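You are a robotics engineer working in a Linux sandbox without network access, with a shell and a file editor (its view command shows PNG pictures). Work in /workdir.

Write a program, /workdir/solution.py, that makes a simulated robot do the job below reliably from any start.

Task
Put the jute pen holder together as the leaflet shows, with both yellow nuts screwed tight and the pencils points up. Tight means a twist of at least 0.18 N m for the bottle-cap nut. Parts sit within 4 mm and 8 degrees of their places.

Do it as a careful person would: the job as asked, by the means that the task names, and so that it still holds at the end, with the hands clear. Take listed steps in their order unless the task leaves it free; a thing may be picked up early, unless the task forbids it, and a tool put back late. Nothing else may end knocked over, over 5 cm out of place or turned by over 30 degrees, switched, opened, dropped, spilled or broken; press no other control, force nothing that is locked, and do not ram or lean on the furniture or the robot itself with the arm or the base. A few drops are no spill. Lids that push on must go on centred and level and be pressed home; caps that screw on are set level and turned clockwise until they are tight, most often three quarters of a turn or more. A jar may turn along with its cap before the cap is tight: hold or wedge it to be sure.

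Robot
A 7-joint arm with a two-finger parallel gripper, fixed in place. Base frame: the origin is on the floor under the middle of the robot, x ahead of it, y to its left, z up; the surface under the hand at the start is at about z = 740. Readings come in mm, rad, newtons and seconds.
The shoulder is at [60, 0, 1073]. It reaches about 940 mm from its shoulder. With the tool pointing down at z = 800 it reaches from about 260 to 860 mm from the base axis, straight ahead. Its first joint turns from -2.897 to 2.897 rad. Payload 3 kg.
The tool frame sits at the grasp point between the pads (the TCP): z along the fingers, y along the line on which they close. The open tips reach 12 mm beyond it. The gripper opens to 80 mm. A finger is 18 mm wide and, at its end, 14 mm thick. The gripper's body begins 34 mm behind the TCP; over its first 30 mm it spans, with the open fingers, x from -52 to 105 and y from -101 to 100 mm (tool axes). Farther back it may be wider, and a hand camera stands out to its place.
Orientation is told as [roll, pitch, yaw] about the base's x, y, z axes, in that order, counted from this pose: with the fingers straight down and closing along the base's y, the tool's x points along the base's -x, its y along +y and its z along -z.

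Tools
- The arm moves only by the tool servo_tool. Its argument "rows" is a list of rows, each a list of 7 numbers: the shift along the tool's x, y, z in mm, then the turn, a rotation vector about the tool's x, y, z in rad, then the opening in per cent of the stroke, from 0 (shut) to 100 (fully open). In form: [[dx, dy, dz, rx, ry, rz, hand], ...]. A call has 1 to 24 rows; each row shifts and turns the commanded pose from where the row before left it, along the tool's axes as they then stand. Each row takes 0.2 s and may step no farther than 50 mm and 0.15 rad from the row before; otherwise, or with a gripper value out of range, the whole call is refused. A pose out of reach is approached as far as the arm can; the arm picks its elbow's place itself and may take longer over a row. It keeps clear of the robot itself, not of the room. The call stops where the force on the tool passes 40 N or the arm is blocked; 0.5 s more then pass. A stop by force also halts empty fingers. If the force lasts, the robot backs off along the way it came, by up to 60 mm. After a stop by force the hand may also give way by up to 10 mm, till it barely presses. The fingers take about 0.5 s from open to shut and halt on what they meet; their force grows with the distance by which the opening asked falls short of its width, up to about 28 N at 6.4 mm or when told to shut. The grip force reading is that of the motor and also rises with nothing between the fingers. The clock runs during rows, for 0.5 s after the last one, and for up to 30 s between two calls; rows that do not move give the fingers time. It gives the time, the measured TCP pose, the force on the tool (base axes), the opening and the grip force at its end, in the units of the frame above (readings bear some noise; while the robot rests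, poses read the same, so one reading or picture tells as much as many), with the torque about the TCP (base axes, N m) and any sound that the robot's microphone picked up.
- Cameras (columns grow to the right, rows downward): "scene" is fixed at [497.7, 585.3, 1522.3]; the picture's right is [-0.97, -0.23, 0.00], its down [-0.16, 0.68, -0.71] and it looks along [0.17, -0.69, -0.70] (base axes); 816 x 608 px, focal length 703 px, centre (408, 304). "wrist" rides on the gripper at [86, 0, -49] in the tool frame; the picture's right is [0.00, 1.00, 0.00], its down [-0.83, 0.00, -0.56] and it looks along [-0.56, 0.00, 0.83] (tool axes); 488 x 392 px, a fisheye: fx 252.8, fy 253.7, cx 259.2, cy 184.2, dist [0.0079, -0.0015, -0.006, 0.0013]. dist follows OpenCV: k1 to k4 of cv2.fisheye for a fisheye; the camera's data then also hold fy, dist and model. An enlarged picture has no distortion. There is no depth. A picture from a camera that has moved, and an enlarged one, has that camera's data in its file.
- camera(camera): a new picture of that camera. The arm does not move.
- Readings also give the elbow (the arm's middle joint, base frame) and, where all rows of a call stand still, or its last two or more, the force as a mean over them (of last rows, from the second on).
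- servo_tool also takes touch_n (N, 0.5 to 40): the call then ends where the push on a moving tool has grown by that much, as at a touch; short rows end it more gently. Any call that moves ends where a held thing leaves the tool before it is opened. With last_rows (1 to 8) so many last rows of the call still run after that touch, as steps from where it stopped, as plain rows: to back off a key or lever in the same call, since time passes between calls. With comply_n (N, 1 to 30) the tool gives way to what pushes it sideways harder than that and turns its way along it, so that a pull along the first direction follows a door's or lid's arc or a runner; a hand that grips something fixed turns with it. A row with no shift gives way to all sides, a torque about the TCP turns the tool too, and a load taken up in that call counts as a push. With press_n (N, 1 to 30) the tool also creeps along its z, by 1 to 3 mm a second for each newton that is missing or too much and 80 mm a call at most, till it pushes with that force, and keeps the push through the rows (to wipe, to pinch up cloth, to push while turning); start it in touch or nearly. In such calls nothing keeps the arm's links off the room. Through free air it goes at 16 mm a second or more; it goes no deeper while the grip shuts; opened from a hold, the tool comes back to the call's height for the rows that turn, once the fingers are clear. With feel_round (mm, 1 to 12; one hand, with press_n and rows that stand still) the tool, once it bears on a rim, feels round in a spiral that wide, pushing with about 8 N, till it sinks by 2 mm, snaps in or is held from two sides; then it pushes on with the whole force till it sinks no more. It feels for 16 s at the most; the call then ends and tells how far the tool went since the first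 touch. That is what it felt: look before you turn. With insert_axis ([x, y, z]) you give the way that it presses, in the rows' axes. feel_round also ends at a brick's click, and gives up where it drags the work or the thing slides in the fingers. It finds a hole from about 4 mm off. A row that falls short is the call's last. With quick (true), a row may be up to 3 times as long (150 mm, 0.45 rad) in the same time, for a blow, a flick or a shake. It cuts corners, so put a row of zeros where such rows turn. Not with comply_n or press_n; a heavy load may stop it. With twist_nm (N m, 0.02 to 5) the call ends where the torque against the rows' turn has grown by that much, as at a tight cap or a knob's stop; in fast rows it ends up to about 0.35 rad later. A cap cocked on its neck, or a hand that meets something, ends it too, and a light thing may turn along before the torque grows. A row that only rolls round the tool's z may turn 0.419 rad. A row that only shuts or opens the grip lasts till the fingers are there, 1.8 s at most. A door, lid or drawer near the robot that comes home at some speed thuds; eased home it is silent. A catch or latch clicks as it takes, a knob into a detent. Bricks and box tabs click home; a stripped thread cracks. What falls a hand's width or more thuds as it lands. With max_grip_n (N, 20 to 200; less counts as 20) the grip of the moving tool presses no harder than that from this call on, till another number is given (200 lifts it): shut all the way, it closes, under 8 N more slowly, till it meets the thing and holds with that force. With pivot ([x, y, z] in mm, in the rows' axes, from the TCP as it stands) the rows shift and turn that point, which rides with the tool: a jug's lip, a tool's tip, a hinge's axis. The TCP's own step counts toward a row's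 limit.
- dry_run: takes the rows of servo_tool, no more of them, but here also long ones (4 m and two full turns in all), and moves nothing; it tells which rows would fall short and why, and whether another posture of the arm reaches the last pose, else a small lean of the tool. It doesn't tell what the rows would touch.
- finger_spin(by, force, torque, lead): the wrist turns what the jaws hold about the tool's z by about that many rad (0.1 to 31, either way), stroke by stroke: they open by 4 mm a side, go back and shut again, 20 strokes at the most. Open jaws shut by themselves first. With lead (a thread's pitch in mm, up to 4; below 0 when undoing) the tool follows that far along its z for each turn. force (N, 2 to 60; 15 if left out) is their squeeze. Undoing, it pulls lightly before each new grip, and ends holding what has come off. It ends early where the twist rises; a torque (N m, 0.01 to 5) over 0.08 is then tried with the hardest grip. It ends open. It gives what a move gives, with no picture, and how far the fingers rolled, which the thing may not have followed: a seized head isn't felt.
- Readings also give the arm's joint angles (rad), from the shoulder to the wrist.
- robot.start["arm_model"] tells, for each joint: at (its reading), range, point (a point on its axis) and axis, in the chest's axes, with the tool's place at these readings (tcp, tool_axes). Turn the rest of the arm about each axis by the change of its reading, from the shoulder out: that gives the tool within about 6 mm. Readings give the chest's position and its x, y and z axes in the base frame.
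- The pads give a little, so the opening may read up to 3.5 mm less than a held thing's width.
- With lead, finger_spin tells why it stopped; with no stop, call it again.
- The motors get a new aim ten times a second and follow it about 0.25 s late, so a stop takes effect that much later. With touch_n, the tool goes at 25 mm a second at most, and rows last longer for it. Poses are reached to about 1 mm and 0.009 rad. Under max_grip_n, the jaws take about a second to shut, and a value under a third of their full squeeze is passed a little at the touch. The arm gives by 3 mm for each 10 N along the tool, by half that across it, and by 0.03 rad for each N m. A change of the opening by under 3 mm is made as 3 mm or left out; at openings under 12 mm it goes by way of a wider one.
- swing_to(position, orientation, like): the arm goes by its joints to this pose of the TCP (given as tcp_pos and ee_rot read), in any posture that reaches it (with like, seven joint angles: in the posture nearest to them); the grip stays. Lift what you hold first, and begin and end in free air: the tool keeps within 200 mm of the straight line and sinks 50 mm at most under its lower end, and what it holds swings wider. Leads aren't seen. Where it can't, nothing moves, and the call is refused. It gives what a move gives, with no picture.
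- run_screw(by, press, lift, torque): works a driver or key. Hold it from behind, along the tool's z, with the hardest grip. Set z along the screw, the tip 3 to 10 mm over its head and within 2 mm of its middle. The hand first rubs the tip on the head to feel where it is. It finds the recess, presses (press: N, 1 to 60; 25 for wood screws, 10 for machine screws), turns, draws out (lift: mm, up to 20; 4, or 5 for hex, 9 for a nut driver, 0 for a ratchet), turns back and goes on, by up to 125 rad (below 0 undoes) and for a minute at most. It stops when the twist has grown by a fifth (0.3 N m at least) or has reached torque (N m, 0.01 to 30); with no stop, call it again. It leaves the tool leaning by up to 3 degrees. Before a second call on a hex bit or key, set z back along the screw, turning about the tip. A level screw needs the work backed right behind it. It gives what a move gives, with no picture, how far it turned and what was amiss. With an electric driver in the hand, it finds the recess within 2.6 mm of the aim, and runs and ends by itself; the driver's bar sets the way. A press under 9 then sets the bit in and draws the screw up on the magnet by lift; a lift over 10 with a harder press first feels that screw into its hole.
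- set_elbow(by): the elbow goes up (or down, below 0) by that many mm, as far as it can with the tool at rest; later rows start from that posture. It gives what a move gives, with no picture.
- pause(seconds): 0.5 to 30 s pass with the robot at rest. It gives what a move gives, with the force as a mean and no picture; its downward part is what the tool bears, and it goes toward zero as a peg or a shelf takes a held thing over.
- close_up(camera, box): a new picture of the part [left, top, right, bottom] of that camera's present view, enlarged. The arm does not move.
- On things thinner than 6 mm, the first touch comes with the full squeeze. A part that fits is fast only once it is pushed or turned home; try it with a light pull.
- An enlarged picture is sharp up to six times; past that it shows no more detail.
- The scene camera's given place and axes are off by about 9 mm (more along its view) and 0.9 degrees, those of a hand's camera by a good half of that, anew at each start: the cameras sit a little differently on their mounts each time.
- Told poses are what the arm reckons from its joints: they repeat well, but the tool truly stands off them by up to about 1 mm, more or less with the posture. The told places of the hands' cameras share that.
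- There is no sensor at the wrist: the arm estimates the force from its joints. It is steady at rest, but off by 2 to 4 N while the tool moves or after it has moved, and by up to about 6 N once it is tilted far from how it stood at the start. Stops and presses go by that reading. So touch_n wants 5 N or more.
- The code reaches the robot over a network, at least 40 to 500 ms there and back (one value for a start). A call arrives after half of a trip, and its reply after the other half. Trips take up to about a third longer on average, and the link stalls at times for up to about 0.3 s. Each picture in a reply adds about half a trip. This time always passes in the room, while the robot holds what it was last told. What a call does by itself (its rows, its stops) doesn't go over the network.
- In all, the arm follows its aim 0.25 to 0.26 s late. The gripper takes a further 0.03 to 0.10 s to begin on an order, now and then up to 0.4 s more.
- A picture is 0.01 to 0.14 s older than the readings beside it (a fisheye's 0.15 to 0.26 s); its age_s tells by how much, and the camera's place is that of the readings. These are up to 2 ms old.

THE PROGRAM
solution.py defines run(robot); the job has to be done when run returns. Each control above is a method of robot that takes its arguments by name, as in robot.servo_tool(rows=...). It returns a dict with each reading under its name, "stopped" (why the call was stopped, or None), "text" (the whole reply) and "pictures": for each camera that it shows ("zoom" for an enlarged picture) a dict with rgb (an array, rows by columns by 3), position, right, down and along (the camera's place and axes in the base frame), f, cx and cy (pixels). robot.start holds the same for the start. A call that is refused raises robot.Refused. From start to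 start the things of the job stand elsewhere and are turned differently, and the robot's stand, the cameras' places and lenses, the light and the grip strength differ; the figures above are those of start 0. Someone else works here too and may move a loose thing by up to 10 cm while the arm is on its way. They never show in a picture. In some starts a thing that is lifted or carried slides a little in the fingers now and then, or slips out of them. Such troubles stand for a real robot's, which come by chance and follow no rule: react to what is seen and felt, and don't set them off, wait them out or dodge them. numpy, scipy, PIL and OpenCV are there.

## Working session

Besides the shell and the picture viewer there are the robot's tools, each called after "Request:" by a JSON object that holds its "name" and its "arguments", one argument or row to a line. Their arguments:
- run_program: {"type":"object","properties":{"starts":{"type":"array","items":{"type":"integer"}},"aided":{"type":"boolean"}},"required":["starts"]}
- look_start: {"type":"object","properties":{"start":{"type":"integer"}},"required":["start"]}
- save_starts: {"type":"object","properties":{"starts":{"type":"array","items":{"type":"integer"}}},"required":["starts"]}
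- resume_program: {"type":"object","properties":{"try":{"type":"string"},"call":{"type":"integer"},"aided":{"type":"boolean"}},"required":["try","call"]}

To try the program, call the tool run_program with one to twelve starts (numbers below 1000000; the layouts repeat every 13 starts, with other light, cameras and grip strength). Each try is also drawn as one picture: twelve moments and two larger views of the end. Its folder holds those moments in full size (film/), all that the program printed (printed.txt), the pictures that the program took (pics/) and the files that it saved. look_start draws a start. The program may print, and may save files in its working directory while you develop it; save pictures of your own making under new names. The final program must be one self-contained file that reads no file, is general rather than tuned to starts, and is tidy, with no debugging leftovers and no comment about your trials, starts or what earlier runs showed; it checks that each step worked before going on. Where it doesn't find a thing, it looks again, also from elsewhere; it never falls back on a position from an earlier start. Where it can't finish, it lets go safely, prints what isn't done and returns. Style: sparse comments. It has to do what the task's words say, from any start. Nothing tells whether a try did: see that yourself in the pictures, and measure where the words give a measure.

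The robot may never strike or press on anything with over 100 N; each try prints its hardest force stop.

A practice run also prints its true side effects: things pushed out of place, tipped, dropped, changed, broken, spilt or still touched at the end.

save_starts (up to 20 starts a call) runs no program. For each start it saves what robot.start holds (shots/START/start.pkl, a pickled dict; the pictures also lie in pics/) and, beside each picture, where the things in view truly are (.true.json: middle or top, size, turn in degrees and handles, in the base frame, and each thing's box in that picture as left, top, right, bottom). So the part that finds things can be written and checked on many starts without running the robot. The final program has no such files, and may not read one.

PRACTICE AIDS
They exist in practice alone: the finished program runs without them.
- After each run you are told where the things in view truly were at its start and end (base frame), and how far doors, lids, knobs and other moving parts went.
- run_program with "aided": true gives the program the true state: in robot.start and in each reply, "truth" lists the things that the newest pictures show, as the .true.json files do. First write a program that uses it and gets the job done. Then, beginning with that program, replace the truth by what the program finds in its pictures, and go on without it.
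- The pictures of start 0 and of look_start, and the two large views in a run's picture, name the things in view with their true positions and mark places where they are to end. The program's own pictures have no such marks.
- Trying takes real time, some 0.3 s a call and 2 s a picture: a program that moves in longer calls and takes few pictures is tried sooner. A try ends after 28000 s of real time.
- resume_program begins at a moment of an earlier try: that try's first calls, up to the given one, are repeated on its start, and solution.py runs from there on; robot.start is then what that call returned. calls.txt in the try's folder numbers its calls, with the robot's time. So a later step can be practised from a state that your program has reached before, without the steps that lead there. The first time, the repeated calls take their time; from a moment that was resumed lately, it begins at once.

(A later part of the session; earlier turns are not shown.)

```bash
cd /workdir && ls && wc -l src/*.py && cat runs/012_start1/log.txt | tail -120
```

```text
build.sh
cal.pkl
dev.py
exp0.py
exp1.py
exp2.py
ims.py
layouts.pkl
mont.py
pics
replay.py
runs
shots
solution.py
src
start0
sub.py
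survey_load.py
survey_load2.py
t1.py
t_cal.py
t_cal2.py
t_clut.py
t_col.py
t_det.py
t_fing.py
t_map.py
t_plan.py
t_y.py
tab.py
v
x1.py
  165 src/a_core.py
   61 src/b_view.py
  140 src/c_solid.py
   82 src/d_parts.py
  211 src/e_fit.py
  118 src/f_arm.py
   77 src/g_chart.py
   66 src/g_world.py
  193 src/h_plan.py
   92 src/i_move.py
  237 src/j_scout.py
  277 src/k_job.py
  129 src/z_dev.py
 1848 total
[ 156  224.7]       move ok err [-0.43 -0.45  0.36] mrad [-1.  0.  4.] F [0.5, 0.2, -0.2] 
[ 157  225.9]       move ok err [-0.43 -0.15  0.56] mrad [-1.  0.  4.] F [0.1, -0.8, -1.4] 
[ 158  228.2]       move ok err [-0.13  0.05 -0.04] mrad [-0. -0. -5.] F [-0.6, 1.3, -0.5] touch
[ 159  228.2]     fit reel           sh 0.73 d [ 0.43  0.04 -0.19] deg [-0.1  0.1  0. ] 0.1s
[ 159  228.2]     fit base           sh 0.63 d [ 0.42 -0.36 -0.41] deg [ 0. -0. -0.] 0.3s
[ 159  228.2]   sight (66, 'base') foot 59.5 offset [ 0.42 -0.36 -0.41]
[ 159  228.2]   passed foot 59.5
[ 160  231.4]       move ok err [ 0.28  0.29 -0.61] mrad [2. 2. 4.] F [0.1, 0.6, -1.6] touch
[ 161  232.8]   stopped: stopped in row 4: the force on the tool changed by as much as was asked; the commanded pose now lies on the ro F [0.2, 0.1, -1.1] T [-0.05, 0.12, 0.19]
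[ 161  232.8]       move STOP err [-0.02  0.29  1.79] mrad [2. 2. 4.] F [0.2, 0.1, -1.1] touch
[ 161  232.8]   lowered foot 18.2 F [0.2, 0.1, -1.1]
[ 162  233.9]       grip (34, 2) -> 34.0 0.0 F [0.5, -0.2, -1.4]
[ 165  236.5]     fit reel           sh 0.86 d [-0.86  0.77  0.84] deg [-0.7 -0.7 -0. ] 0.1s
[ 165  236.5]   seated True
[ 165  236.5] === STEP yoke [ 0. 16. 51.]
[ 165  236.5] STATE yoke
[ 165  236.5]   plan c3.9 w32 at [79.  0.  4.] tilt -0 pick hd -179 roll 0 op 46 rm 5.5 slack 100 | put hd -180 rm 5.9 lift 0 stroke 0
[ 170  243.1]     fit yoke           sh 0.83 d [ 0.95  1.75 -0.59] deg [-0.  -0.  -0.1] 0.2s
[ 172  247.1]       move ok err [ 0.12  0.06 -1.07] mrad [5. 2. 3.] F [-0.6, 0.9, 0.6] touch
[ 173  248.3]       grip (18, 2) -> 30.8 27.9 F [-0.5, 0.8, 0.6]
[ 175  250.6]   taken width 30.8
[ 180  255.3]     fit yoke           sh 0.71 d [ 1.47  0.21 -0.49] deg [ 0.5 -0.1  0.3] 0.3s
[ 180  255.3]     fit base           sh 0.66 d [ 0.01 -0.55 -0.18] deg [-0.  -0.  -0.2] 0.1s
[ 180  255.3]   sight (134, 'tall can') foot 176.5 offset [0. 0. 0.]
[ 181  258.0]       move ok err [-1.    0.44 -0.54] mrad [-1. -1. -2.] F [0.6, 0.6, -1.6] 
[ 182  258.0]     fit yoke           sh 0.68 d [ 0.25  0.05 -0.12] deg [0.1 0.  0. ] 0.3s
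[ 182  258.0]     fit tall can       sh 0.90 d [ 2.24  1.06 -0.02] deg [-0.  0.  0.] 0.1s
[ 182  258.0]   sight (134, 'tall can') foot 150.6 offset [ 2.24  1.06 -0.02]
[ 183  259.9]       move ok err [ 0.41 -0.15  0.19] mrad [0. 1. 7.] F [0.6, 1.5, -0.5] 
[ 184  261.0]       move ok err [0.31 0.05 0.09] mrad [ 0.  1. -2.] F [0.8, -0.7, 0.6] 
[ 185  263.2]       move ok err [-0.09 -0.05  0.99] mrad [-2. -3. -2.] F [0.2, 0.8, 0.1] touch
[ 186  263.2]     fit yoke           sh 0.79 d [-0.71 -0.23 -0.3 ] deg [-0.1 -3.4 -0.2] 0.3s
[ 186  263.2]     fit tall can       sh 0.55 d [-1.89 -0.25 -0.25] deg [-0.  0. -0.] 0.1s
[ 186  263.2]   sight (134, 'tall can') foot 133.1 offset [-1.89 -0.25 -0.25]
[ 187  265.0]       move ok err [-0.5   0.3  -0.22] mrad [ 2.  4. -1.] F [-1.7, 0.9, -0.9] 
[ 188  265.0]     fit yoke           sh 0.82 d [-0.18 -0.1  -0.11] deg [-0.1 -0.4 -0.1] 0.3s
[ 188  265.0]     fit tall can       sh 0.84 d [2.58 0.64 0.34] deg [-0. -0.  0.] 0.1s
[ 188  265.0]   sight (134, 'tall can') foot 143.1 offset [2.58 0.64 0.34]
[ 189  266.7]       move ok err [ 0.27  0.48 -0.2 ] mrad [-2. -1.  2.] F [-0.7, 1.4, -0.1] 
[ 190  267.9]       move ok err [ 0.07 -0.52  0.2 ] mrad [ 6. -1.  2.] F [1.3, 0.8, -2.1] 
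[ 191  269.8]   stopped: stopped in row 7: the force on the tool changed by as much as was asked; the commanded pose now lies on the ro F [0.0, 0.3, -0.1] T [-0.12, 0.16, 0.05]
[ 191  269.8]       move STOP err [ 0.37 -0.22  3.7 ] mrad [-2. -6.  2.] F [0.0, 0.3, -0.1] touch
[ 192  271.3]       move ok err [ 0.1   0.1  -0.01] mrad [ 1.  9. -2.] F [-0.5, 0.8, -2.3] 
[ 193  271.3]     fit yoke           sh 0.79 d [-1.13  0.19  0.44] deg [ 0.2 -3.4  0.1] 0.3s
[ 193  271.3]     fit tall can       sh 0.70 d [2.42 1.08 0.29] deg [ 0. -0.  0.] 0.1s
[ 193  271.3]   sight (134, 'tall can') foot 146.4 offset [2.42 1.08 0.29]
[ 194  272.9]       move ok err [ 0.23 -0.18  0.29] mrad [-3. -1. -3.] F [-0.1, 0.9, -0.5] 
[ 195  274.1]       move ok err [ 0.33 -0.48 -0.11] mrad [-3. -1. -3.] F [-0.1, 1.5, -1.2] 
[ 196  276.3]       move ok err [-0.67  0.42  0.09] mrad [ 5. -2. -3.] F [-1.1, 0.3, 0.5] touch
[ 197  276.3]     fit yoke           sh 0.76 d [ 0.24  0.   -0.08] deg [ 0.1  0.2 -0. ] 0.3s
[ 197  276.3]     fit tall can       sh 0.81 d [3.04 1.06 0.13] deg [ 0. -0.  0.] 0.1s
[ 197  276.3]   sight (134, 'tall can') foot 127.4 offset [3.04 1.06 0.13]
[ 197  276.3]   passed foot 127.4
[ 198  278.9]       move ok err [-0.09  0.64  0.1 ] mrad [6. 1. 8.] F [0.1, -0.8, -0.2] 
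[ 199  278.9]     fit yoke           sh 0.71 d [ 0.18 -0.05 -0.12] deg [-0.2  0.2  0. ] 0.3s
[ 199  278.9]     fit short can      sh 0.97 d [-0.41  0.05 -0.05] deg [-0. -0. -0.] 0.1s
[ 199  278.9]   sight (87, 'short can') foot 95.2 offset [-0.41  0.05 -0.05]
[ 200  280.5]       move ok err [ 0.28 -0.22  0.07] mrad [-4.  1. -1.] F [0.7, 0.9, 1.7] 
[ 201  281.7]       move ok err [ 0.18 -0.12 -0.03] mrad [-4.  1. -1.] F [1.0, 2.2, -1.3] 
[ 202  283.8]       move ok err [-0.22 -0.12  0.57] mrad [ 4.  1. -2.] F [0.5, 0.2, -1.6] touch
[ 203  283.8]     fit yoke           sh 0.71 d [-0.28  0.09  0.06] deg [ 0.3 -0.1  0. ] 0.3s
[ 203  283.8]     fit short can      sh 0.80 d [0.52 0.33 0.05] deg [-0.  0. -0.] 0.1s
[ 203  283.8]   sight (87, 'short can') foot 80.5 offset [0.52 0.33 0.05]
[ 203  283.8]   passed foot 80.5
[ 204  283.8]     fit yoke           sh 0.68 d [-0.05  0.01 -0.01] deg [ 0.2  0.  -0. ] 0.2s
[ 204  283.8]     fit base           sh 0.71 d [-0.15  0.28 -0.42] deg [-0.  -0.   0.1] 0.4s
[ 204  283.8]   sight (66, 'base') foot 80.5 offset [-0.15  0.28 -0.42]
[ 205  286.5]       move ok err [-0.15  0.55 -0.13] mrad [-4. -0. -1.] F [1.2, 0.6, 0.8] 
[ 206  287.6]       move ok err [ 0.05  0.15 -0.23] mrad [ 5. -2. -0.] F [0.9, 0.2, -0.4] 
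[ 207  289.8]       move ok err [-0.35 -0.25  0.27] mrad [-4.  1.  1.] F [0.5, 1.2, -1.1] touch
[ 208  289.8]     fit yoke           sh 0.55 d [-0.34 -0.03  0.1 ] deg [-0.5 -0.2 -0. ] 0.2s
[ 208  289.8]     fit base           sh 0.68 d [-0.14  0.18 -0.51] deg [-0.  -0.   0.1] 0.4s
[ 208  289.8]   sight (66, 'base') foot 58.9 offset [-0.14  0.18 -0.51]
[ 208  289.8]   passed foot 58.9
[ 209  292.8]   stopped: stopped in row 8: the force on the tool changed by as much as was asked; the commanded pose now lies on the ro F [0.0, 0.3, 0.7] T [-0.03, -0.01, 0.25]
[ 209  292.8]       move STOP err [ 0.36 -0.33  1.82] mrad [ 5. -6.  0.] F [0.0, 0.3, 0.7] touch
[ 209  292.8]   lowered foot 51.8 F [0.0, 0.3, 0.7]
[ 210  293.9]       grip (40, 2) -> 40.2 0.0 F [-0.3, 0.1, 0.3]
[ 213  296.4]     fit yoke           sh 0.60 d [-0.26 -0.54  0.09] deg [-0.4 -0.   0.2] 0.2s
[ 213  296.4]   seated True
[ 213  296.4] === STEP nut [105.  16.  56.]
[ 213  296.4] STATE nut
[ 213  296.4]   plan c2.2 w30 at [ 0.  0. 12.] tilt 10 pick hd 124 roll 0 op 44 rm 25.0 slack 362 | put hd -130 rm 4.4 lift 0 stroke 140
[ 218  308.8]     fit nut            sh 0.98 d [0.47 1.16 0.04] deg [ 0.  0. -0.] 0.0s
[ 220  312.7]       move ok err [ 0.72 -0.05  0.48] mrad [-2. -7. -1.] F [0.5, -0.1, -0.5] touch
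[ 221  313.8]       grip (16, 2) -> 29.2 27.8 F [1.5, 0.1, -0.3]
[ 223  315.9]   taken width 29.2
[ 228  322.6]     fit nut            sh 0.33 d [-0.35  0.06  0.34] deg [ 0.1 -0.8 -0. ] 0.0s
[ 228  322.6]     fit base           sh 0.60 d [-0.53  0.26 -0.43] deg [-0.  -0.   0.2] 0.1s
[ 228  322.6]   sight (66, 'base') foot 107.9 offset [0. 0. 0.]
[ 229  324.9]       move ok err [-0.11  0.71 -0.74] mrad [-5. -6. -0.] F [0.2, 0.3, -0.3] 
[ 229  324.9] STATE screw
[ 229  324.9] Traceback (most recent call last):
  File "solution.py", line 1844, in run
    _experiment(job)
    ~~~~~~~~~~~^^^^^
  File "solution.py", line 1837, in _experiment
    def _experiment(job): job.assemble()
                          ~~~~~~~~~~~~^^
  File "solution.py", line 1711, in assemble
    if self.do(self.left[0]):
       ~~~~~~~^^^^^^^^^^^^^^
  File "solution.py", line 1775, in g
    r = f(self, *a, **k)
  File "solution.py", line 1698, in do
    thing = self.place(leg, plan)
  File "solution.py", line 1684, in place
    self.lower(step, stance)
    ~~~~~~~~~~^^^^^^^^^^^^^^
  File "solution.py", line 1775, in g
    r = f(self, *a, **k)
  File "solution.py", line 1649, in lower
    return self.screw(step, stance)
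           ~~~~~~~~~~^^^^^^^^^^^^^^
  File "solution.py", line 1775, in g
    r = f(self, *a, **k)
  File "solution.py", line 1689, in screw
    raise SystemExit
SystemExit
```

```bash
cd /workdir && cat src/a_core.py src/b_view.py src/c_solid.py
```

```text
"""Assembles the jute pen holder: cans, reels, yoke, nuts, bangles, dividers, pencils."""
import functools
import itertools

import cv2
import numpy as np
from scipy import ndimage
from scipy.spatial import cKDTree
from scipy.spatial.transform import Rotation

EX, EY, EZ = np.eye(3)
DOWN = np.diag([-1.0, 1.0, -1.0])
DEG = np.pi / 180


class Setback(Exception):
    """Something went wrong that another attempt may put right."""


# ---------------------------------------------------------------- geometry

def unit(v):
    v = np.asarray(v, float)
    return v / np.maximum(np.linalg.norm(v, axis=-1, keepdims=True), 1e-12)


def wrap(angle):
    return (angle + np.pi) % (2 * np.pi) - np.pi


def rot(vector):
    x, y, z = vector
    angle = (x * x + y * y + z * z) ** 0.5
    if angle < 1e-12:
        return np.eye(3)
    k = np.array([[0, -z, y], [z, 0, -x], [-y, x, 0]]) / angle
    return np.eye(3) + np.sin(angle) * k + (1 - np.cos(angle)) * (k @ k)


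def rotvec(matrix):
    return Rotation.from_matrix(matrix).as_rotvec()


def angle_between(a, b):
    return np.linalg.norm(rotvec(a.R.T @ b.R))


class Pose:
    def __init__(self, p=(0, 0, 0), R=None):
        self.p = np.array(p, float)
        self.R = np.eye(3) if R is None else np.array(R, float)

    def __mul__(self, other):
        return Pose(self.p + self.R @ other.p, self.R @ other.R)

    def __call__(self, points):
        return np.asarray(points, float) @ self.R.T + self.p

    def inv(self):
        return Pose(-self.R.T @ self.p, self.R.T)

    def moved(self, shift):
        return Pose(self.p + shift, self.R)

    def up(self, height):
        return self.moved(EZ * height)

    def turned(self, angle, about):
        turn = rot(EZ * angle)
        return Pose(about + turn @ (self.p - about), turn @ self.R)

    def nudged(self, d):
        return self * Pose(d[:3], rot(d[3:6]))

    @property
    def yaw(self):
        return np.arctan2(self.R[1, 0], self.R[0, 0])

    @property
    def lean(self):
        return np.arccos(np.clip(abs(self.R[2, 2]), 0, 1))


def flat(x, y, z, yaw=0.0):
    return Pose((x, y, z), rot(EZ * yaw))


def tool_axes(yaw, tilt=0.0, roll=0.0):
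    """Fingers down; a positive tilt lowers the camera's side."""
    return rot(EZ * yaw) @ rot(-EY * tilt) @ rot(EX * roll) @ DOWN


def reading_pose(reading):
    return Pose(reading["tcp_pos"], Rotation.from_euler("xyz", reading["ee_rot"]).as_matrix() @ DOWN)


# ---------------------------------------------------------------- kinematics

ARM_LENGTH, WRIST_OFFSET, WRIST_LENGTH = 719, 88, 207


class Kinematics:
    def __init__(self, start):
        model = start["arm_model"]
        chest = Pose(start["chest position"], np.array(start["chest axes"]).T)
        self.at = np.array(model["at"])
        self.range = np.array(model["range"])
        self.range[3, 0] = 0.45
        self.points = chest(model["point"])
        self.axes = unit(np.array(model["axis"]) @ chest.R.T)
        self.tool = reading_pose(start)
        self.shoulder = self.points[0]

    def forward(self, q):
        """The tool's pose and each joint's point and axis."""
        R, t = np.eye(3), np.zeros(3)
        points, axes = np.empty((7, 3)), np.empty((7, 3))
        for i in range(7):
            points[i], axes[i] = R @ self.points[i] + t, R @ self.axes[i]
            turn = rot(self.axes[i] * (q[i] - self.at[i]))
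            t = t + R @ (self.points[i] - turn @ self.points[i])
            R = R @ turn
        return Pose(t, R) * self.tool, points, axes

    def solve(self, goal, q, margin=0.04, steps=40):
        """Joint angles near q that reach the goal, or None."""
        q = np.array(q, float)
        low, high = self.range[:, 0] + margin, self.range[:, 1] - margin
        for _ in range(steps):
            pose, points, axes = self.forward(q)
            error = np.r_[(goal.p - pose.p) / 300, rotvec(goal.R @ pose.R.T)]
            if np.abs(error).max() < 1e-3:
                return q
            jacobian = np.vstack([np.cross(axes, pose.p - points).T / 300, axes.T])
            free = np.ones(7, bool)
            for _ in range(3):
                part = jacobian * free
                step = part.T @ np.linalg.solve(part @ part.T + 1e-3 * np.eye(6), error)
                stuck = ((q <= low) & (step < 0)) | ((q >= high) & (step > 0))
                if not stuck.any():
                    break
                free &= ~stuck
            q = np.clip(q + step * min(1, 0.4 / max(np.abs(step).max(), 1e-9)), low, high)
        return None

    def azimuth(self, point):
        return np.arctan2(point[1] - self.shoulder[1], point[0] - self.shoulder[0])

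    def slack(self, goal):
        """How much farther (mm) the arm could stretch at this pose."""
        x, y, z = goal.inv()(self.shoulder)
        return ARM_LENGTH - np.hypot(np.hypot(x, y) - WRIST_OFFSET, z + WRIST_LENGTH)

    def posture(self, goal):
        """Joint angles with the elbow up that reach the goal, or None."""
        if self.slack(goal) < 0:
            return None
        azimuth = self.azimuth(goal((0, 0, -WRIST_LENGTH)))
        roll = wrap(azimuth - np.arctan2(-goal.R[0, 1], goal.R[1, 1]) + 0.78) - 0.78
        return self.solve(goal, [azimuth, 0, 0, 2.1, 0, 1.0, np.clip(roll, -3.5, 1.95)])

    def strain(self, q):
        """Grows as a joint nears its limit."""
        room = np.minimum(q - self.range[:, 0], self.range[:, 1] - q)
        return 8 * np.maximum(0, 0.25 - np.delete(room, 3)).sum()


# ---------------------------------------------------------------- pictures

class View:
    """A picture, the camera's told pose and, for the wrist camera, the tool's pose."""

    def __init__(self, picture, mount=None, width=None):
        self.rgb = np.asarray(picture["rgb"])[..., :3].astype(np.float32)
        u, _, vt = np.linalg.svd(np.array([picture["right"], picture["down"], picture["along"]]).T)
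        self.told = Pose(picture["position"], u @ vt)
        self.camera = self.told
        self.tool = self.told * mount.inv() if mount else None
        self.width = width
        self.f = np.array([picture["f"], picture.get("fy", picture["f"])])
        self.centre = np.array([picture["cx"], picture["cy"]])
        self.dist = picture.get("dist") if picture.get("model") == "fisheye" else None

    def pixels(self, local):
        """Pixel coordinates of points given in the camera's axes."""
        if self.dist is None:
            xy = local[..., :2] / np.maximum(local[..., 2:], 1e-3)
        else:
            r = np.maximum(np.linalg.norm(local[..., :2], axis=-1, keepdims=True), 1e-9)
            t = np.arctan2(r, local[..., 2:])
            xy = local[..., :2] / r * t * np.polyval([*self.dist[::-1], 1], t * t)
        return xy * self.f + self.centre - 0.5

    def project(self, points, camera=None):
        camera = camera or self.camera
        return self.pixels((np.asarray(points, float) - camera.p) @ camera.R)

    def rays(self, uv):
        """Directions of pixels in the camera's axes."""
        xy = (uv + 0.5 - self.centre) / self.f
        if self.dist is None:
            return unit(np.column_stack([xy, np.ones(len(xy))]))
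        r = np.maximum(np.linalg.norm(xy, axis=1), 1e-9)
        t = np.linspace(0, 1.5, 200)
        t = np.interp(r, t * np.polyval([*self.dist[::-1], 1], t * t), t)
        return np.column_stack([xy / r[:, None] * np.sin(t)[:, None], np.cos(t)])

    def uncovered(self, things, spare=1):
        """Which pixels show none of these things."""
        h, w = self.rgb.shape[:2]
        uv = np.mgrid[1:h:3, 1:w:3][::-1]
        rays = self.rays(uv.reshape(2, -1).T)
        free = np.isinf(cast(things, self.camera.p, rays @ self.camera.R.T)[0]) & (rays[:, 2] > 0.5)
        free = ndimage.minimum_filter(free.reshape(uv.shape[1:]), 2 * spare + 1)
        return cv2.resize(free.astype(np.uint8), (w, h), interpolation=cv2.INTER_NEAREST) > 0

    def inside(self, uv, border=1):
        h, w = self.rgb.shape[:2]
        u, v = uv[..., 0], uv[..., 1]
        return (u >= border) & (v >= border) & (u <= w - 1 - border) & (v <= h - 1 - border)

    def sample(self, uv, image=None):
        image = self.rgb if image is None else image
        grid = np.clip(uv, -1e4, 1e4).astype(np.float32).reshape(-1, uv.shape[-2], 2)
        out = cv2.remap(image, grid, None, cv2.INTER_LINEAR, borderMode=cv2.BORDER_REPLICATE)
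        return out.reshape(uv.shape[:-1] + image.shape[2:])


# ---------------------------------------------------------------- solids

class Solid:
    """A box or an upright cylinder of one paint, perhaps with holes."""

    def __init__(self, round_, pose, half, paint, holes=()):
        self.round, self.pose, self.half = round_, pose, np.array(half, float)
        self.paint, self.holes = paint, holes

    def squashed(self, factor):
        return Solid(self.round, self.pose, self.half * (1, factor, 1), self.paint,
                     [hole.squashed(factor) for hole in self.holes])

    def span(self, origin, rays):
        """Where rays enter and leave it."""
        o, d = (origin - self.pose.p) @ self.pose.R, rays @ self.pose.R
        d = np.where(np.abs(d) < 1e-9, 1e-9, d)
        a, b = (-self.half - o) / d, (self.half - o) / d
        enter, leave = np.minimum(a, b).max(1), np.maximum(a, b).min(1)
        if self.round:
            o, d = o[:2] / self.half[:2], d[:, :2] / self.half[:2]
            dd = (d ** 2).sum(1)
            middle = -(d @ o) / dd
            square = middle ** 2 - (o @ o - 1) / dd
            root = np.sqrt(np.maximum(square, 0))
            enter = np.where(square > 0, np.maximum(enter, middle - root), np.inf)
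            leave = np.minimum(leave, middle + root)
        return enter, leave

    def hit(self, origin, rays):
        """Depth and paint of what rays meet first."""
        enter, leave = self.span(origin, rays)
        paint = np.full(len(rays), self.paint, "U8")
        for hole in self.holes:
            a, b = hole.span(origin, rays)
            through = (a <= enter + 1e-3) & (b > enter)
            enter = np.where(through, b + 1e-3, enter)
            paint[through] = hole.paint
        return np.where((enter < leave) & (enter > 0), enter, np.inf), paint

    def edges(self, eye, step):
        """Points and tangents along its rims and outlines."""
        lines = []
        points, tangents = [], []
        if self.round:
            a, b, h = self.half
            angles = np.linspace(0, 2 * np.pi, max(16, int(2 * np.pi * a / step)), endpoint=False)
            c, s = np.cos(angles), np.sin(angles)
            for z in (-h, h):
                points.append(np.column_stack([a * c, b * s, np.full(len(c), z)]))
                tangents.append(unit(np.column_stack([-a * s, b * c, 0 * c])))
            e = (eye - self.pose.p) @ self.pose.R / self.half
            away = np.hypot(e[0], e[1])
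            if away > 1:
                for side in (-1, 1):
                    angle = np.arctan2(e[1], e[0]) + side * np.arccos(1 / away)
                    lines.append((np.array([a * np.cos(angle), b * np.sin(angle), 0]), 2))
        else:
            for axis in range(3):
                for signs in itertools.product((-1, 1), repeat=2):
                    lines.append((np.insert(signs, axis, 0) * self.half, axis))
        for middle, axis in lines:
            n = max(1, int(2 * self.half[axis] / step))
            along = ((np.arange(n) + 0.5) / n * 2 - 1) * self.half[axis]
            points.append(middle + np.outer(along, np.eye(3)[axis]))
            tangents.append(np.tile(np.eye(3)[axis], (n, 1)))
        return self.pose(np.vstack(points)), np.vstack(tangents) @ self.pose.R.T

    def cloud(self):
        step = 3 if self.half.max() < 140 else 10
        x, y, z = (np.linspace(-h, h, int(2 * h / step) + 2) for h in self.half)
        if self.round:
            r = self.half[0]
            turns = np.linspace(0, 2 * np.pi, int(2 * np.pi * r / step) + 6, endpoint=False)
            polar = [(r, h) for h in z] + [(a, h) for a in np.arange(r - step, 0, -step) for h in z[[0, -1]]]
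            points = np.vstack([np.column_stack([a * np.cos(turns), a * np.sin(turns), h + 0 * turns])
                                for a, h in polar])
        else:
            faces = (x[[0, -1]], y, z), (x, y[[0, -1]], z), (x, y, z[[0, -1]])
            points = np.vstack([np.stack(np.meshgrid(*face), -1).reshape(-1, 3) for face in faces])
        points = self.pose(points)
        return points[self.distance(points) < 0.1]

    def distance(self, points):
        q = np.abs((points - self.pose.p) @ self.pose.R)
        if self.round:
            q = np.stack([np.hypot(q[..., 0], q[..., 1]), q[..., 2]], -1) - self.half[1:]
        else:
            q = q - self.half
        distance = np.linalg.norm(np.maximum(q, 0), axis=-1) + np.minimum(q.max(-1), 0)
        for hole in self.holes:
            if hole.half[0] > 15:
                q = (points - hole.pose.p) @ hole.pose.R
                distance = np.maximum(distance, hole.half[0] - np.hypot(q[..., 0], q[..., 1]))
        return distance


def box(xs, ys, zs, paint="", holes=()):
    limits = np.array([xs, ys, zs], float)
    return Solid(False, Pose(limits.mean(1)), np.abs(limits[:, 1] - limits[:, 0]) / 2, paint, holes)


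def disc(radius, zs, paint="", at=(0, 0), holes=()):
    return Solid(True, Pose((*at, np.mean(zs))), (radius, radius, (zs[1] - zs[0]) / 2), paint, holes)


def tube(outer, inner, zs, paint, at=(0, 0), lining=None):
    return disc(outer, zs, paint, at, [disc(inner, zs, lining or paint, at)])


class Thing:
    def __init__(self, kind, solids, pose):
        self.kind, self.solids, self.pose = kind, solids, pose

    def points(self):
        return self.pose(np.vstack([solid.cloud for solid in self.solids]))

    def at(self, pose):
        return Thing(self.kind, self.solids, pose)

    def distance(self, points):
        local = self.pose.inv()(points)
        return np.min([solid.distance(local) for solid in self.solids], 0)


def cast(things, eye, rays):
    """Depth, paint and owner of what each ray meets first."""
    depth = np.full(len(rays), np.inf)
    paint = np.full(len(rays), "", "U8")
    owner = np.full(len(rays), -1)
    for i, thing in enumerate(things):
        origin, local = thing.pose.inv()(eye), rays @ thing.pose.R
        for solid in thing.solids:
            d, p = solid.hit(origin, local)
            nearer = d < depth
            depth[nearer], paint[nearer], owner[nearer] = d[nearer], p[nearer], i
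    return depth, paint, owner
```

```bash
cd /workdir && cat src/d_parts.py src/e_fit.py
```

```text
# ---------------------------------------------------------------- the kit and the hand (mm)

SIDES = (-1, 1)
SLAB, BLOCK_TOP, COLLAR_TOP, STUD_TOP = 17, 45, 29, 66
ROW, CAN_X, STUD_X, HOLE_Y, HOLE_X = 16, 33, 105, -41, 42
TALL, SHORT, REEL, YOKE, NUT, BANGLE, DIVIDER, EARS, PENCIL = 117, 70, 34, 5, 15, 12, 56, 16, 135


def can(height):
    return [disc(24.9, (1.5, height - 0.8), "twine", holes=[disc(21.1, (2, height - 0.8), "copper")])]


def divider(paint, slot_up):
    thick, middle, top = (-1.9, 1.9), DIVIDER / 2, DIVIDER
    solids = [box((s * 2.5, s * 19.7), thick, (0, top - EARS), paint) for s in SIDES]
    solids += [box((s * 2.5, s * 25), thick, (top - EARS, top), paint) for s in SIDES]
    return solids + [box((-2.6, 2.6), thick, (0, middle) if slot_up else (middle, top), paint)]


def pencil(paint):
    """Its z runs from the butt to the point."""
    cone = [disc(3.2 - 0.56 * i, (116.5 + 3 * i, 119.5 + 3 * i), "cedar") for i in range(4)]
    return [disc(3.5, (0, 116.5), paint), *cone, disc(0.7, (128.5, PENCIL))]


SHAPES = {
    "base": [
        box((-124.9, 124.9), (-54.9, 54.9), (2.3, SLAB), "marble"),
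        box((-61.9, 61.9), (HOLE_Y - 11, HOLE_Y + 11), (SLAB, BLOCK_TOP - 0.4), "block",
            [disc(4.3, (SLAB + 2, BLOCK_TOP - 0.4), "hole", (i * HOLE_X, HOLE_Y)) for i in (-1, 0, 1)]),
        *(tube(29.2, 26.4, (SLAB, COLLAR_TOP - 0.9), "brass", (s * CAN_X, ROW)) for s in SIDES),
        *(disc(2.95, (SLAB, STUD_TOP - 1.2), "steel", (s * STUD_X, ROW)) for s in SIDES)],
    "tall can": can(TALL),
    "short can": can(SHORT),
    "reel": [disc(13.4, (0.3, 2.6), "beech"), disc(12.55, (2.6, REEL - 2.8), "thread"),
             disc(13.4, (REEL - 2.8, REEL - 0.5), "beech", holes=[disc(3.6, (0, REEL - 0.5), "hole")])],
    "yoke": [box((-66, 66), (-34.1, 34.1), (0.8, 4.2), "teal",
                 [disc(26.35, (0.8, 4.2), "teal", (s * CAN_X, 0)) for s in SIDES]),
             *(box((s * 66, s * 121.5), (-16.1, 16.1), (0.8, 4.2), "teal",
                   [disc(4.1, (0.8, 4.2), "teal", (s * STUD_X, 0))]) for s in SIDES)],
    "nut": [disc(14.85, (0, NUT - 1.3), "yellow")],
    "red bangle": [tube(29.85, 26.3, (0.9, BANGLE - 1.1), "red")],
    "green bangle": [tube(29.85, 26.3, (0.9, BANGLE - 1.1), "green")],
    "orange divider": divider("orange", True),
    "blue divider": divider("blue", False),
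    "leaflet": [Solid(False, Pose(R=rot(EX * -28.5 * DEG)) * Pose((0, 1, 150)), (211, 1, 150), "paper"),
                box((-211, 211), (150, 230), (0, 120))],
    "cradle": [*(box((s * 55, s * 65), (-34, 34), (0, 16)) for s in SIDES), box((-55, 55), (-7, 7), (0, 6))],
    "divider rack": [box((-30, 30), (-41, 41), (0, 17))],
    "pencil rack": [box((-43, 43), (-51, 51), (0, 4)),
                    *(box((s * 33, s * 43), (-51, 51), (4, 14.5)) for s in SIDES)],
    **{paint + " pencil": pencil(paint) for paint in ("red", "yellow", "blue")},
}


def part(kind, pose):
    return Thing(kind, SHAPES[kind], pose)


def fingers(opening, painted=False):
    pad, side = ("pad", "finger") if painted else ("", "")
    solids = []
    for s in SIDES:
        y = opening / 2
        solids += [box((-8.5, 8.5), (s * y, s * (y + 9.8)), (-5.5, 10.2), pad),
                   box((-8.5, 8.5), (s * (y + 9.8), s * (y + 14.8)), (-5.5, 10.2), side),
                   box((-10.5, 10.5), (s * (y + 8), s * (y + 20)), (-16, -4.5)),
                   box((-11, 11), (s * (y + 10), s * (y + 26)), (-36, -16))]
    return solids


def hand_body():
    camera = Solid(False, Pose((87, 0, -64), rot(EY * -34 * DEG)), (13, 13, 13), "")
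    stalk = Solid(False, Pose((54, 0, -82), rot(EY * -24 * DEG)), (28, 6, 6), "")
    return [box((-20, 20), (-101, 101), (-50, -34)), box((-25, 25), (-103, 101), (-80, -50)),
            box((-31, 31), (-104, 101), (-112, -80)), box((-52, -28), (-17, 17), (-85, -44)),
            camera, stalk, disc(45, (-175, -108)), box((-22, 22), (-100, 96), (-152, -112))]


HAND = hand_body()


# ---------------------------------------------------------------- fitting outlines

# hue and its tolerance in degrees, least and most saturation
PAINTS = {
    "teal": (177, 20, 0.28, 1.0),
    "green": (105, 45, 0.28, 1.0),
    "red": (2, 13, 0.46, 1.0),
    "yellow": (49, 11, 0.52, 1.0),
    "orange": (22, 10, 0.64, 1.0),
    "blue": (226, 20, 0.28, 1.0),
    "brass": (48, 9, 0.38, 1.0),
    "block": (18, 9, 0.24, 0.70),
    "copper": (14, 18, 0.72, 1.0),
    "beech": (39, 6, 0.28, 0.62),
    "cedar": (35, 12, 0.15, 0.58),
    "twine": (31, 9, 0.22, 0.60),
    "wood": (31, 6, 0.24, 0.54),
    "marble": (0, 180, 0.0, 0.22),
    "paper": (0, 180, 0.0, 0.20),
    "thread": (0, 180, 0.0, 0.32),
    "steel": (0, 180, 0.0, 0.28),
    "finger": (0, 180, 0.0, 0.25),
}
WOOD = np.array([1.0, 0.8, 0.59])
DARK = ("hole", "pad")
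CLOSE_TO_WOOD = ("beech", "cedar", "twine")
BLEACHED = ("yellow", "orange", "red", "beech")


def soft(x):
    return 0.5 + 0.5 * np.tanh(x)


def likeness(rgb, paint):
    hue, tolerance, least, most = PAINTS[paint]
    hsv = cv2.cvtColor(np.ascontiguousarray(rgb, np.float32), cv2.COLOR_RGB2HSV)
    glare = soft((rgb[..., 0] - 238) / 8) if paint in BLEACHED else 0
    off = np.abs((hsv[..., 0] - hue - 8 * glare + 180) % 360 - 180)
    like = soft((tolerance + 8 * glare - off) / 2.5) if tolerance < 180 else np.ones_like(off)
    if least > 0:
        like = like * soft((hsv[..., 1] - least * (1 - 0.45 * glare)) / 0.05)
    if most < 1:
        like = like * soft((most - hsv[..., 1]) / 0.05)
    return like


def white_balance(views):
    """Gains that give the commonest colour, the table's, its usual tint."""
    pixels = np.vstack([view.rgb[view.clear][::7] for view in views]) + 1
    tints, tint = np.log(pixels / pixels[:, :1]), np.log(WOOD)
    for reach in (0.4, 0.15, 0.08, 0.08):
        near = np.abs(tints - tint).max(1) < reach
        if near.any():
            tint = np.median(tints[near], 0)
    return (WOOD / np.exp(tint)).astype(np.float32)


def side_score(paint, beyond, near, far):
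    """How well colours on the two sides of an edge fit a paint on the near side."""
    if paint in DARK:
        return soft(np.log((far.sum(-1) + 20) / (near.sum(-1) + 20)) / 0.15 - 1)
    if paint not in PAINTS or (paint, beyond) == ("twine", "copper"):
        return np.ones(near.shape[:-1])
    score = 0.05 + 0.95 * likeness(near, paint)
    if not beyond and paint not in CLOSE_TO_WOOD:
        score = score * (1 - 0.8 * likeness(far, paint))
    return score


class Outline:
    """Points where a thing's paint meets another in one view."""

    def __init__(self, view, camera, thing, others=(), step=2.0):
        self.view = view
        eye = thing.pose.inv()(camera.p)
        shapes = [s for solid in thing.solids if solid.paint for s in (solid, *solid.holes)]
        found = [shape.edges(eye, step) for shape in shapes]
        self.shape = np.concatenate([np.full(len(p), i) for i, (p, _) in enumerate(found)])
        self.points, tangents = (np.vstack(column) for column in zip(*found))
        self.across = unit(np.cross(tangents, self.points - eye))
        uv = view.project(thing.pose(self.points), camera)
        ahead = (thing.pose(self.points) - camera.p) @ camera.R[:, 2] > 10
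        tangents = tangents[self.keep(view.inside(uv, 6) & ahead)]

        world, across = thing.pose(self.points), self.across @ thing.pose.R.T
        reach = np.linalg.norm(world - camera.p, axis=1)
        offsets = np.array([-1.0, -0.04, 0.04, 1.0])
        rays = unit(world + offsets[:, None, None] * across - camera.p).reshape(-1, 3)
        depth, paint, owner = (a.reshape(4, -1) for a in cast([thing, *others], camera.p, rays))
        mine = (owner[1:3] == 0) & (np.abs(depth[1:3] - reach) < 2.5)
        clean = (paint[0] == paint[1]) & (paint[2] == paint[3]) & (paint[1] != paint[2])
        covered = ((owner > 0) & (depth < reach - 2.5)).any(0)
        painted = (mine & (paint[1:3] != "")).any(0)
        self.paints = paint[1:3].T
        tangents = tangents[self.keep(painted & clean & ~covered)]

        self.uv = view.project(thing.pose(self.points), camera)
        self.along = unit(view.project(thing.pose(self.points + 0.1 * tangents), camera) - self.uv)
        outward = (view.project(thing.pose(self.points + 0.1 * self.across), camera) - self.uv) * 10
        self.normal = self.along[:, ::-1] * (1, -1)
        self.scale = (outward * self.normal).sum(1)
        self.normal *= np.sign(self.scale)[:, None]
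        self.scale = np.abs(self.scale)

    def keep(self, mask):
        for name in ("points", "across", "shape", "paints"):
            if hasattr(self, name):
                setattr(self, name, getattr(self, name)[mask])
        return mask

    def scan(self, reach, taps):
        """Scores each place within reach (mm) across the outline as the edge."""
        self.pitch = np.maximum(reach * self.scale / taps, 0.7)
        self.taps = taps
        offsets = np.arange(-taps - 3, taps + 4) * self.pitch[:, None]
        line = self.uv[:, None] + offsets[..., None] * self.normal[:, None]
        spread = np.maximum(0.3 * self.scale, 1)[:, None, None] * self.along[:, None]
        colour = np.mean([self.view.sample(line + k * spread) for k in (-1, -0.5, 0, 0.5, 1)], 0)
        slope = ndimage.gaussian_filter1d(colour, 1.1, axis=1, order=1)[:, 3:-3]
        self.slope = np.linalg.norm(slope, axis=-1)
        contrast = self.slope / (colour[:, 3:-3].mean(-1) + 25)
        self.score = contrast / (contrast + 0.04) * self.view.inside(line[:, 3:-3])
        for a, b in set(map(tuple, self.paints)):
            rows = (self.paints == (a, b)).all(1)
            before, after = colour[rows, :-6], colour[rows, 6:]
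            self.score[rows] *= side_score(a, b, before, after) * side_score(b, a, after, before)

    def match(self, expected, width):
        """Takes the best edge near each expected offset (pixels)."""
        rows = np.arange(len(self.uv))
        slope = self.slope
        peak = np.zeros(slope.shape, bool)
        peak[:, 1:-1] = (slope[:, 1:-1] >= slope[:, :-2]) & (slope[:, 1:-1] > slope[:, 2:])
        offsets = np.arange(-self.taps, self.taps + 1) * self.pitch[:, None]
        width = np.maximum(width * self.scale, 1.5 * self.pitch)[:, None]
        value = peak * self.score * np.exp(-0.5 * ((offsets - expected[:, None]) / width) ** 2)
        best = np.clip(value.argmax(1), 1, 2 * self.taps - 1)
        a, b, c = (slope[rows, best + k] for k in (-1, 0, 1))
        fine = np.clip(0.5 * (a - c) / np.minimum(a - 2 * b + c, -1e-6), -0.5, 0.5)
        self.offset = offsets[rows, best] + fine * self.pitch
        self.weight = self.score[rows, best] * (value[rows, best] > 0.03)

    def shift(self, camera, pose):
        return ((self.view.project(pose(self.points), camera) - self.uv) * self.normal).sum(1)


class Sight:
    """A thing in a view; place(x) gives the camera's and the thing's pose for parameters x."""

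    def __init__(self, view, thing, place, others=(), step=2.0):
        self.view, self.thing, self.place, self.others, self.step = view, thing, place, others, step

    def outline(self, x):
        camera, pose = self.place(x)
        outline = Outline(self.view, camera, self.thing.at(pose), self.others, self.step)
        nudges = np.eye(len(x)) * 1e-4
        outline.jacobian = np.column_stack([outline.shift(*self.place(x + d)) / 1e-4 for d in nudges])
        return outline


def fit(sights, sigma, trials=None, reaches=(2.5, 1.0), x=None):
    """Parameters that lay the outlines on the pictures' edges, and the share of them that fits."""
    sigma = np.asarray(sigma, float)
    x = np.zeros(len(sigma)) if x is None else np.array(x, float)
    if trials is not None:
        total = np.zeros(len(trials))
        for o in (sight.outline(x) for sight in sights):
            if len(o.uv):
                shifts = trials @ o.jacobian.T
                o.scan(np.percentile(np.abs(shifts / o.scale).max(0), 80) + 1, 30)
                score = ndimage.maximum_filter1d(o.score, 3, axis=1)
                index = np.rint(shifts / o.pitch).astype(int) + o.taps
                valid = (index >= 0) & (index <= 2 * o.taps)
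                total += (score[np.arange(len(o.uv)), np.clip(index, 0, 2 * o.taps)] * valid).sum(1)
        x = x + trials[(total * np.exp(-((trials / sigma) ** 2).sum(1) / 60)).argmax()]
    share = 0.0
    for reach in reaches:
        outlines = [o for o in (sight.outline(x) for sight in sights) if len(o.uv)]
        if sum(len(o.uv) for o in outlines) < 10:
            return x, 0.0
        for o in outlines:
            o.scan(reach, 14)
        scale = np.concatenate([o.scale for o in outlines])
        jacobian = np.vstack([o.jacobian for o in outlines]) / scale[:, None]
        step = np.zeros(len(x))
        for width in reach * np.array([0.7, 0.4, 0.25]):
            for o in outlines:
                o.match(o.jacobian @ step, width)
            offset = np.concatenate([o.offset for o in outlines]) / scale
            weight = np.concatenate([o.weight for o in outlines])
            noise = np.hypot(0.5 * width, 0.4 / scale)
            for _ in range(4):
                error = offset - jacobian @ step
                w = weight / (1 + (error / noise) ** 2) ** 2 / (2 * noise) ** 2
                normal = (jacobian.T * w) @ jacobian + np.diag(sigma ** -2)
                step = np.linalg.solve(normal, jacobian.T @ (w * offset) - x / sigma ** 2)
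        x = x + step
        error = offset - jacobian @ step
        share = np.mean((weight > 0.12) & (np.abs(error) < np.hypot(0.4, 0.8 / scale)))
    return x, float(share)


def grid(size, **axes):
    """Trial parameters: for each index ('i0', ...) a pair of reach and spacing."""
    ranges = [np.zeros(1)] * size
    for name, (reach, spacing) in axes.items():
        n = int(round(reach / spacing))
        ranges[int(name[1:])] = np.arange(-n, n + 1) * spacing
    return np.array(list(itertools.product(*ranges)))
```

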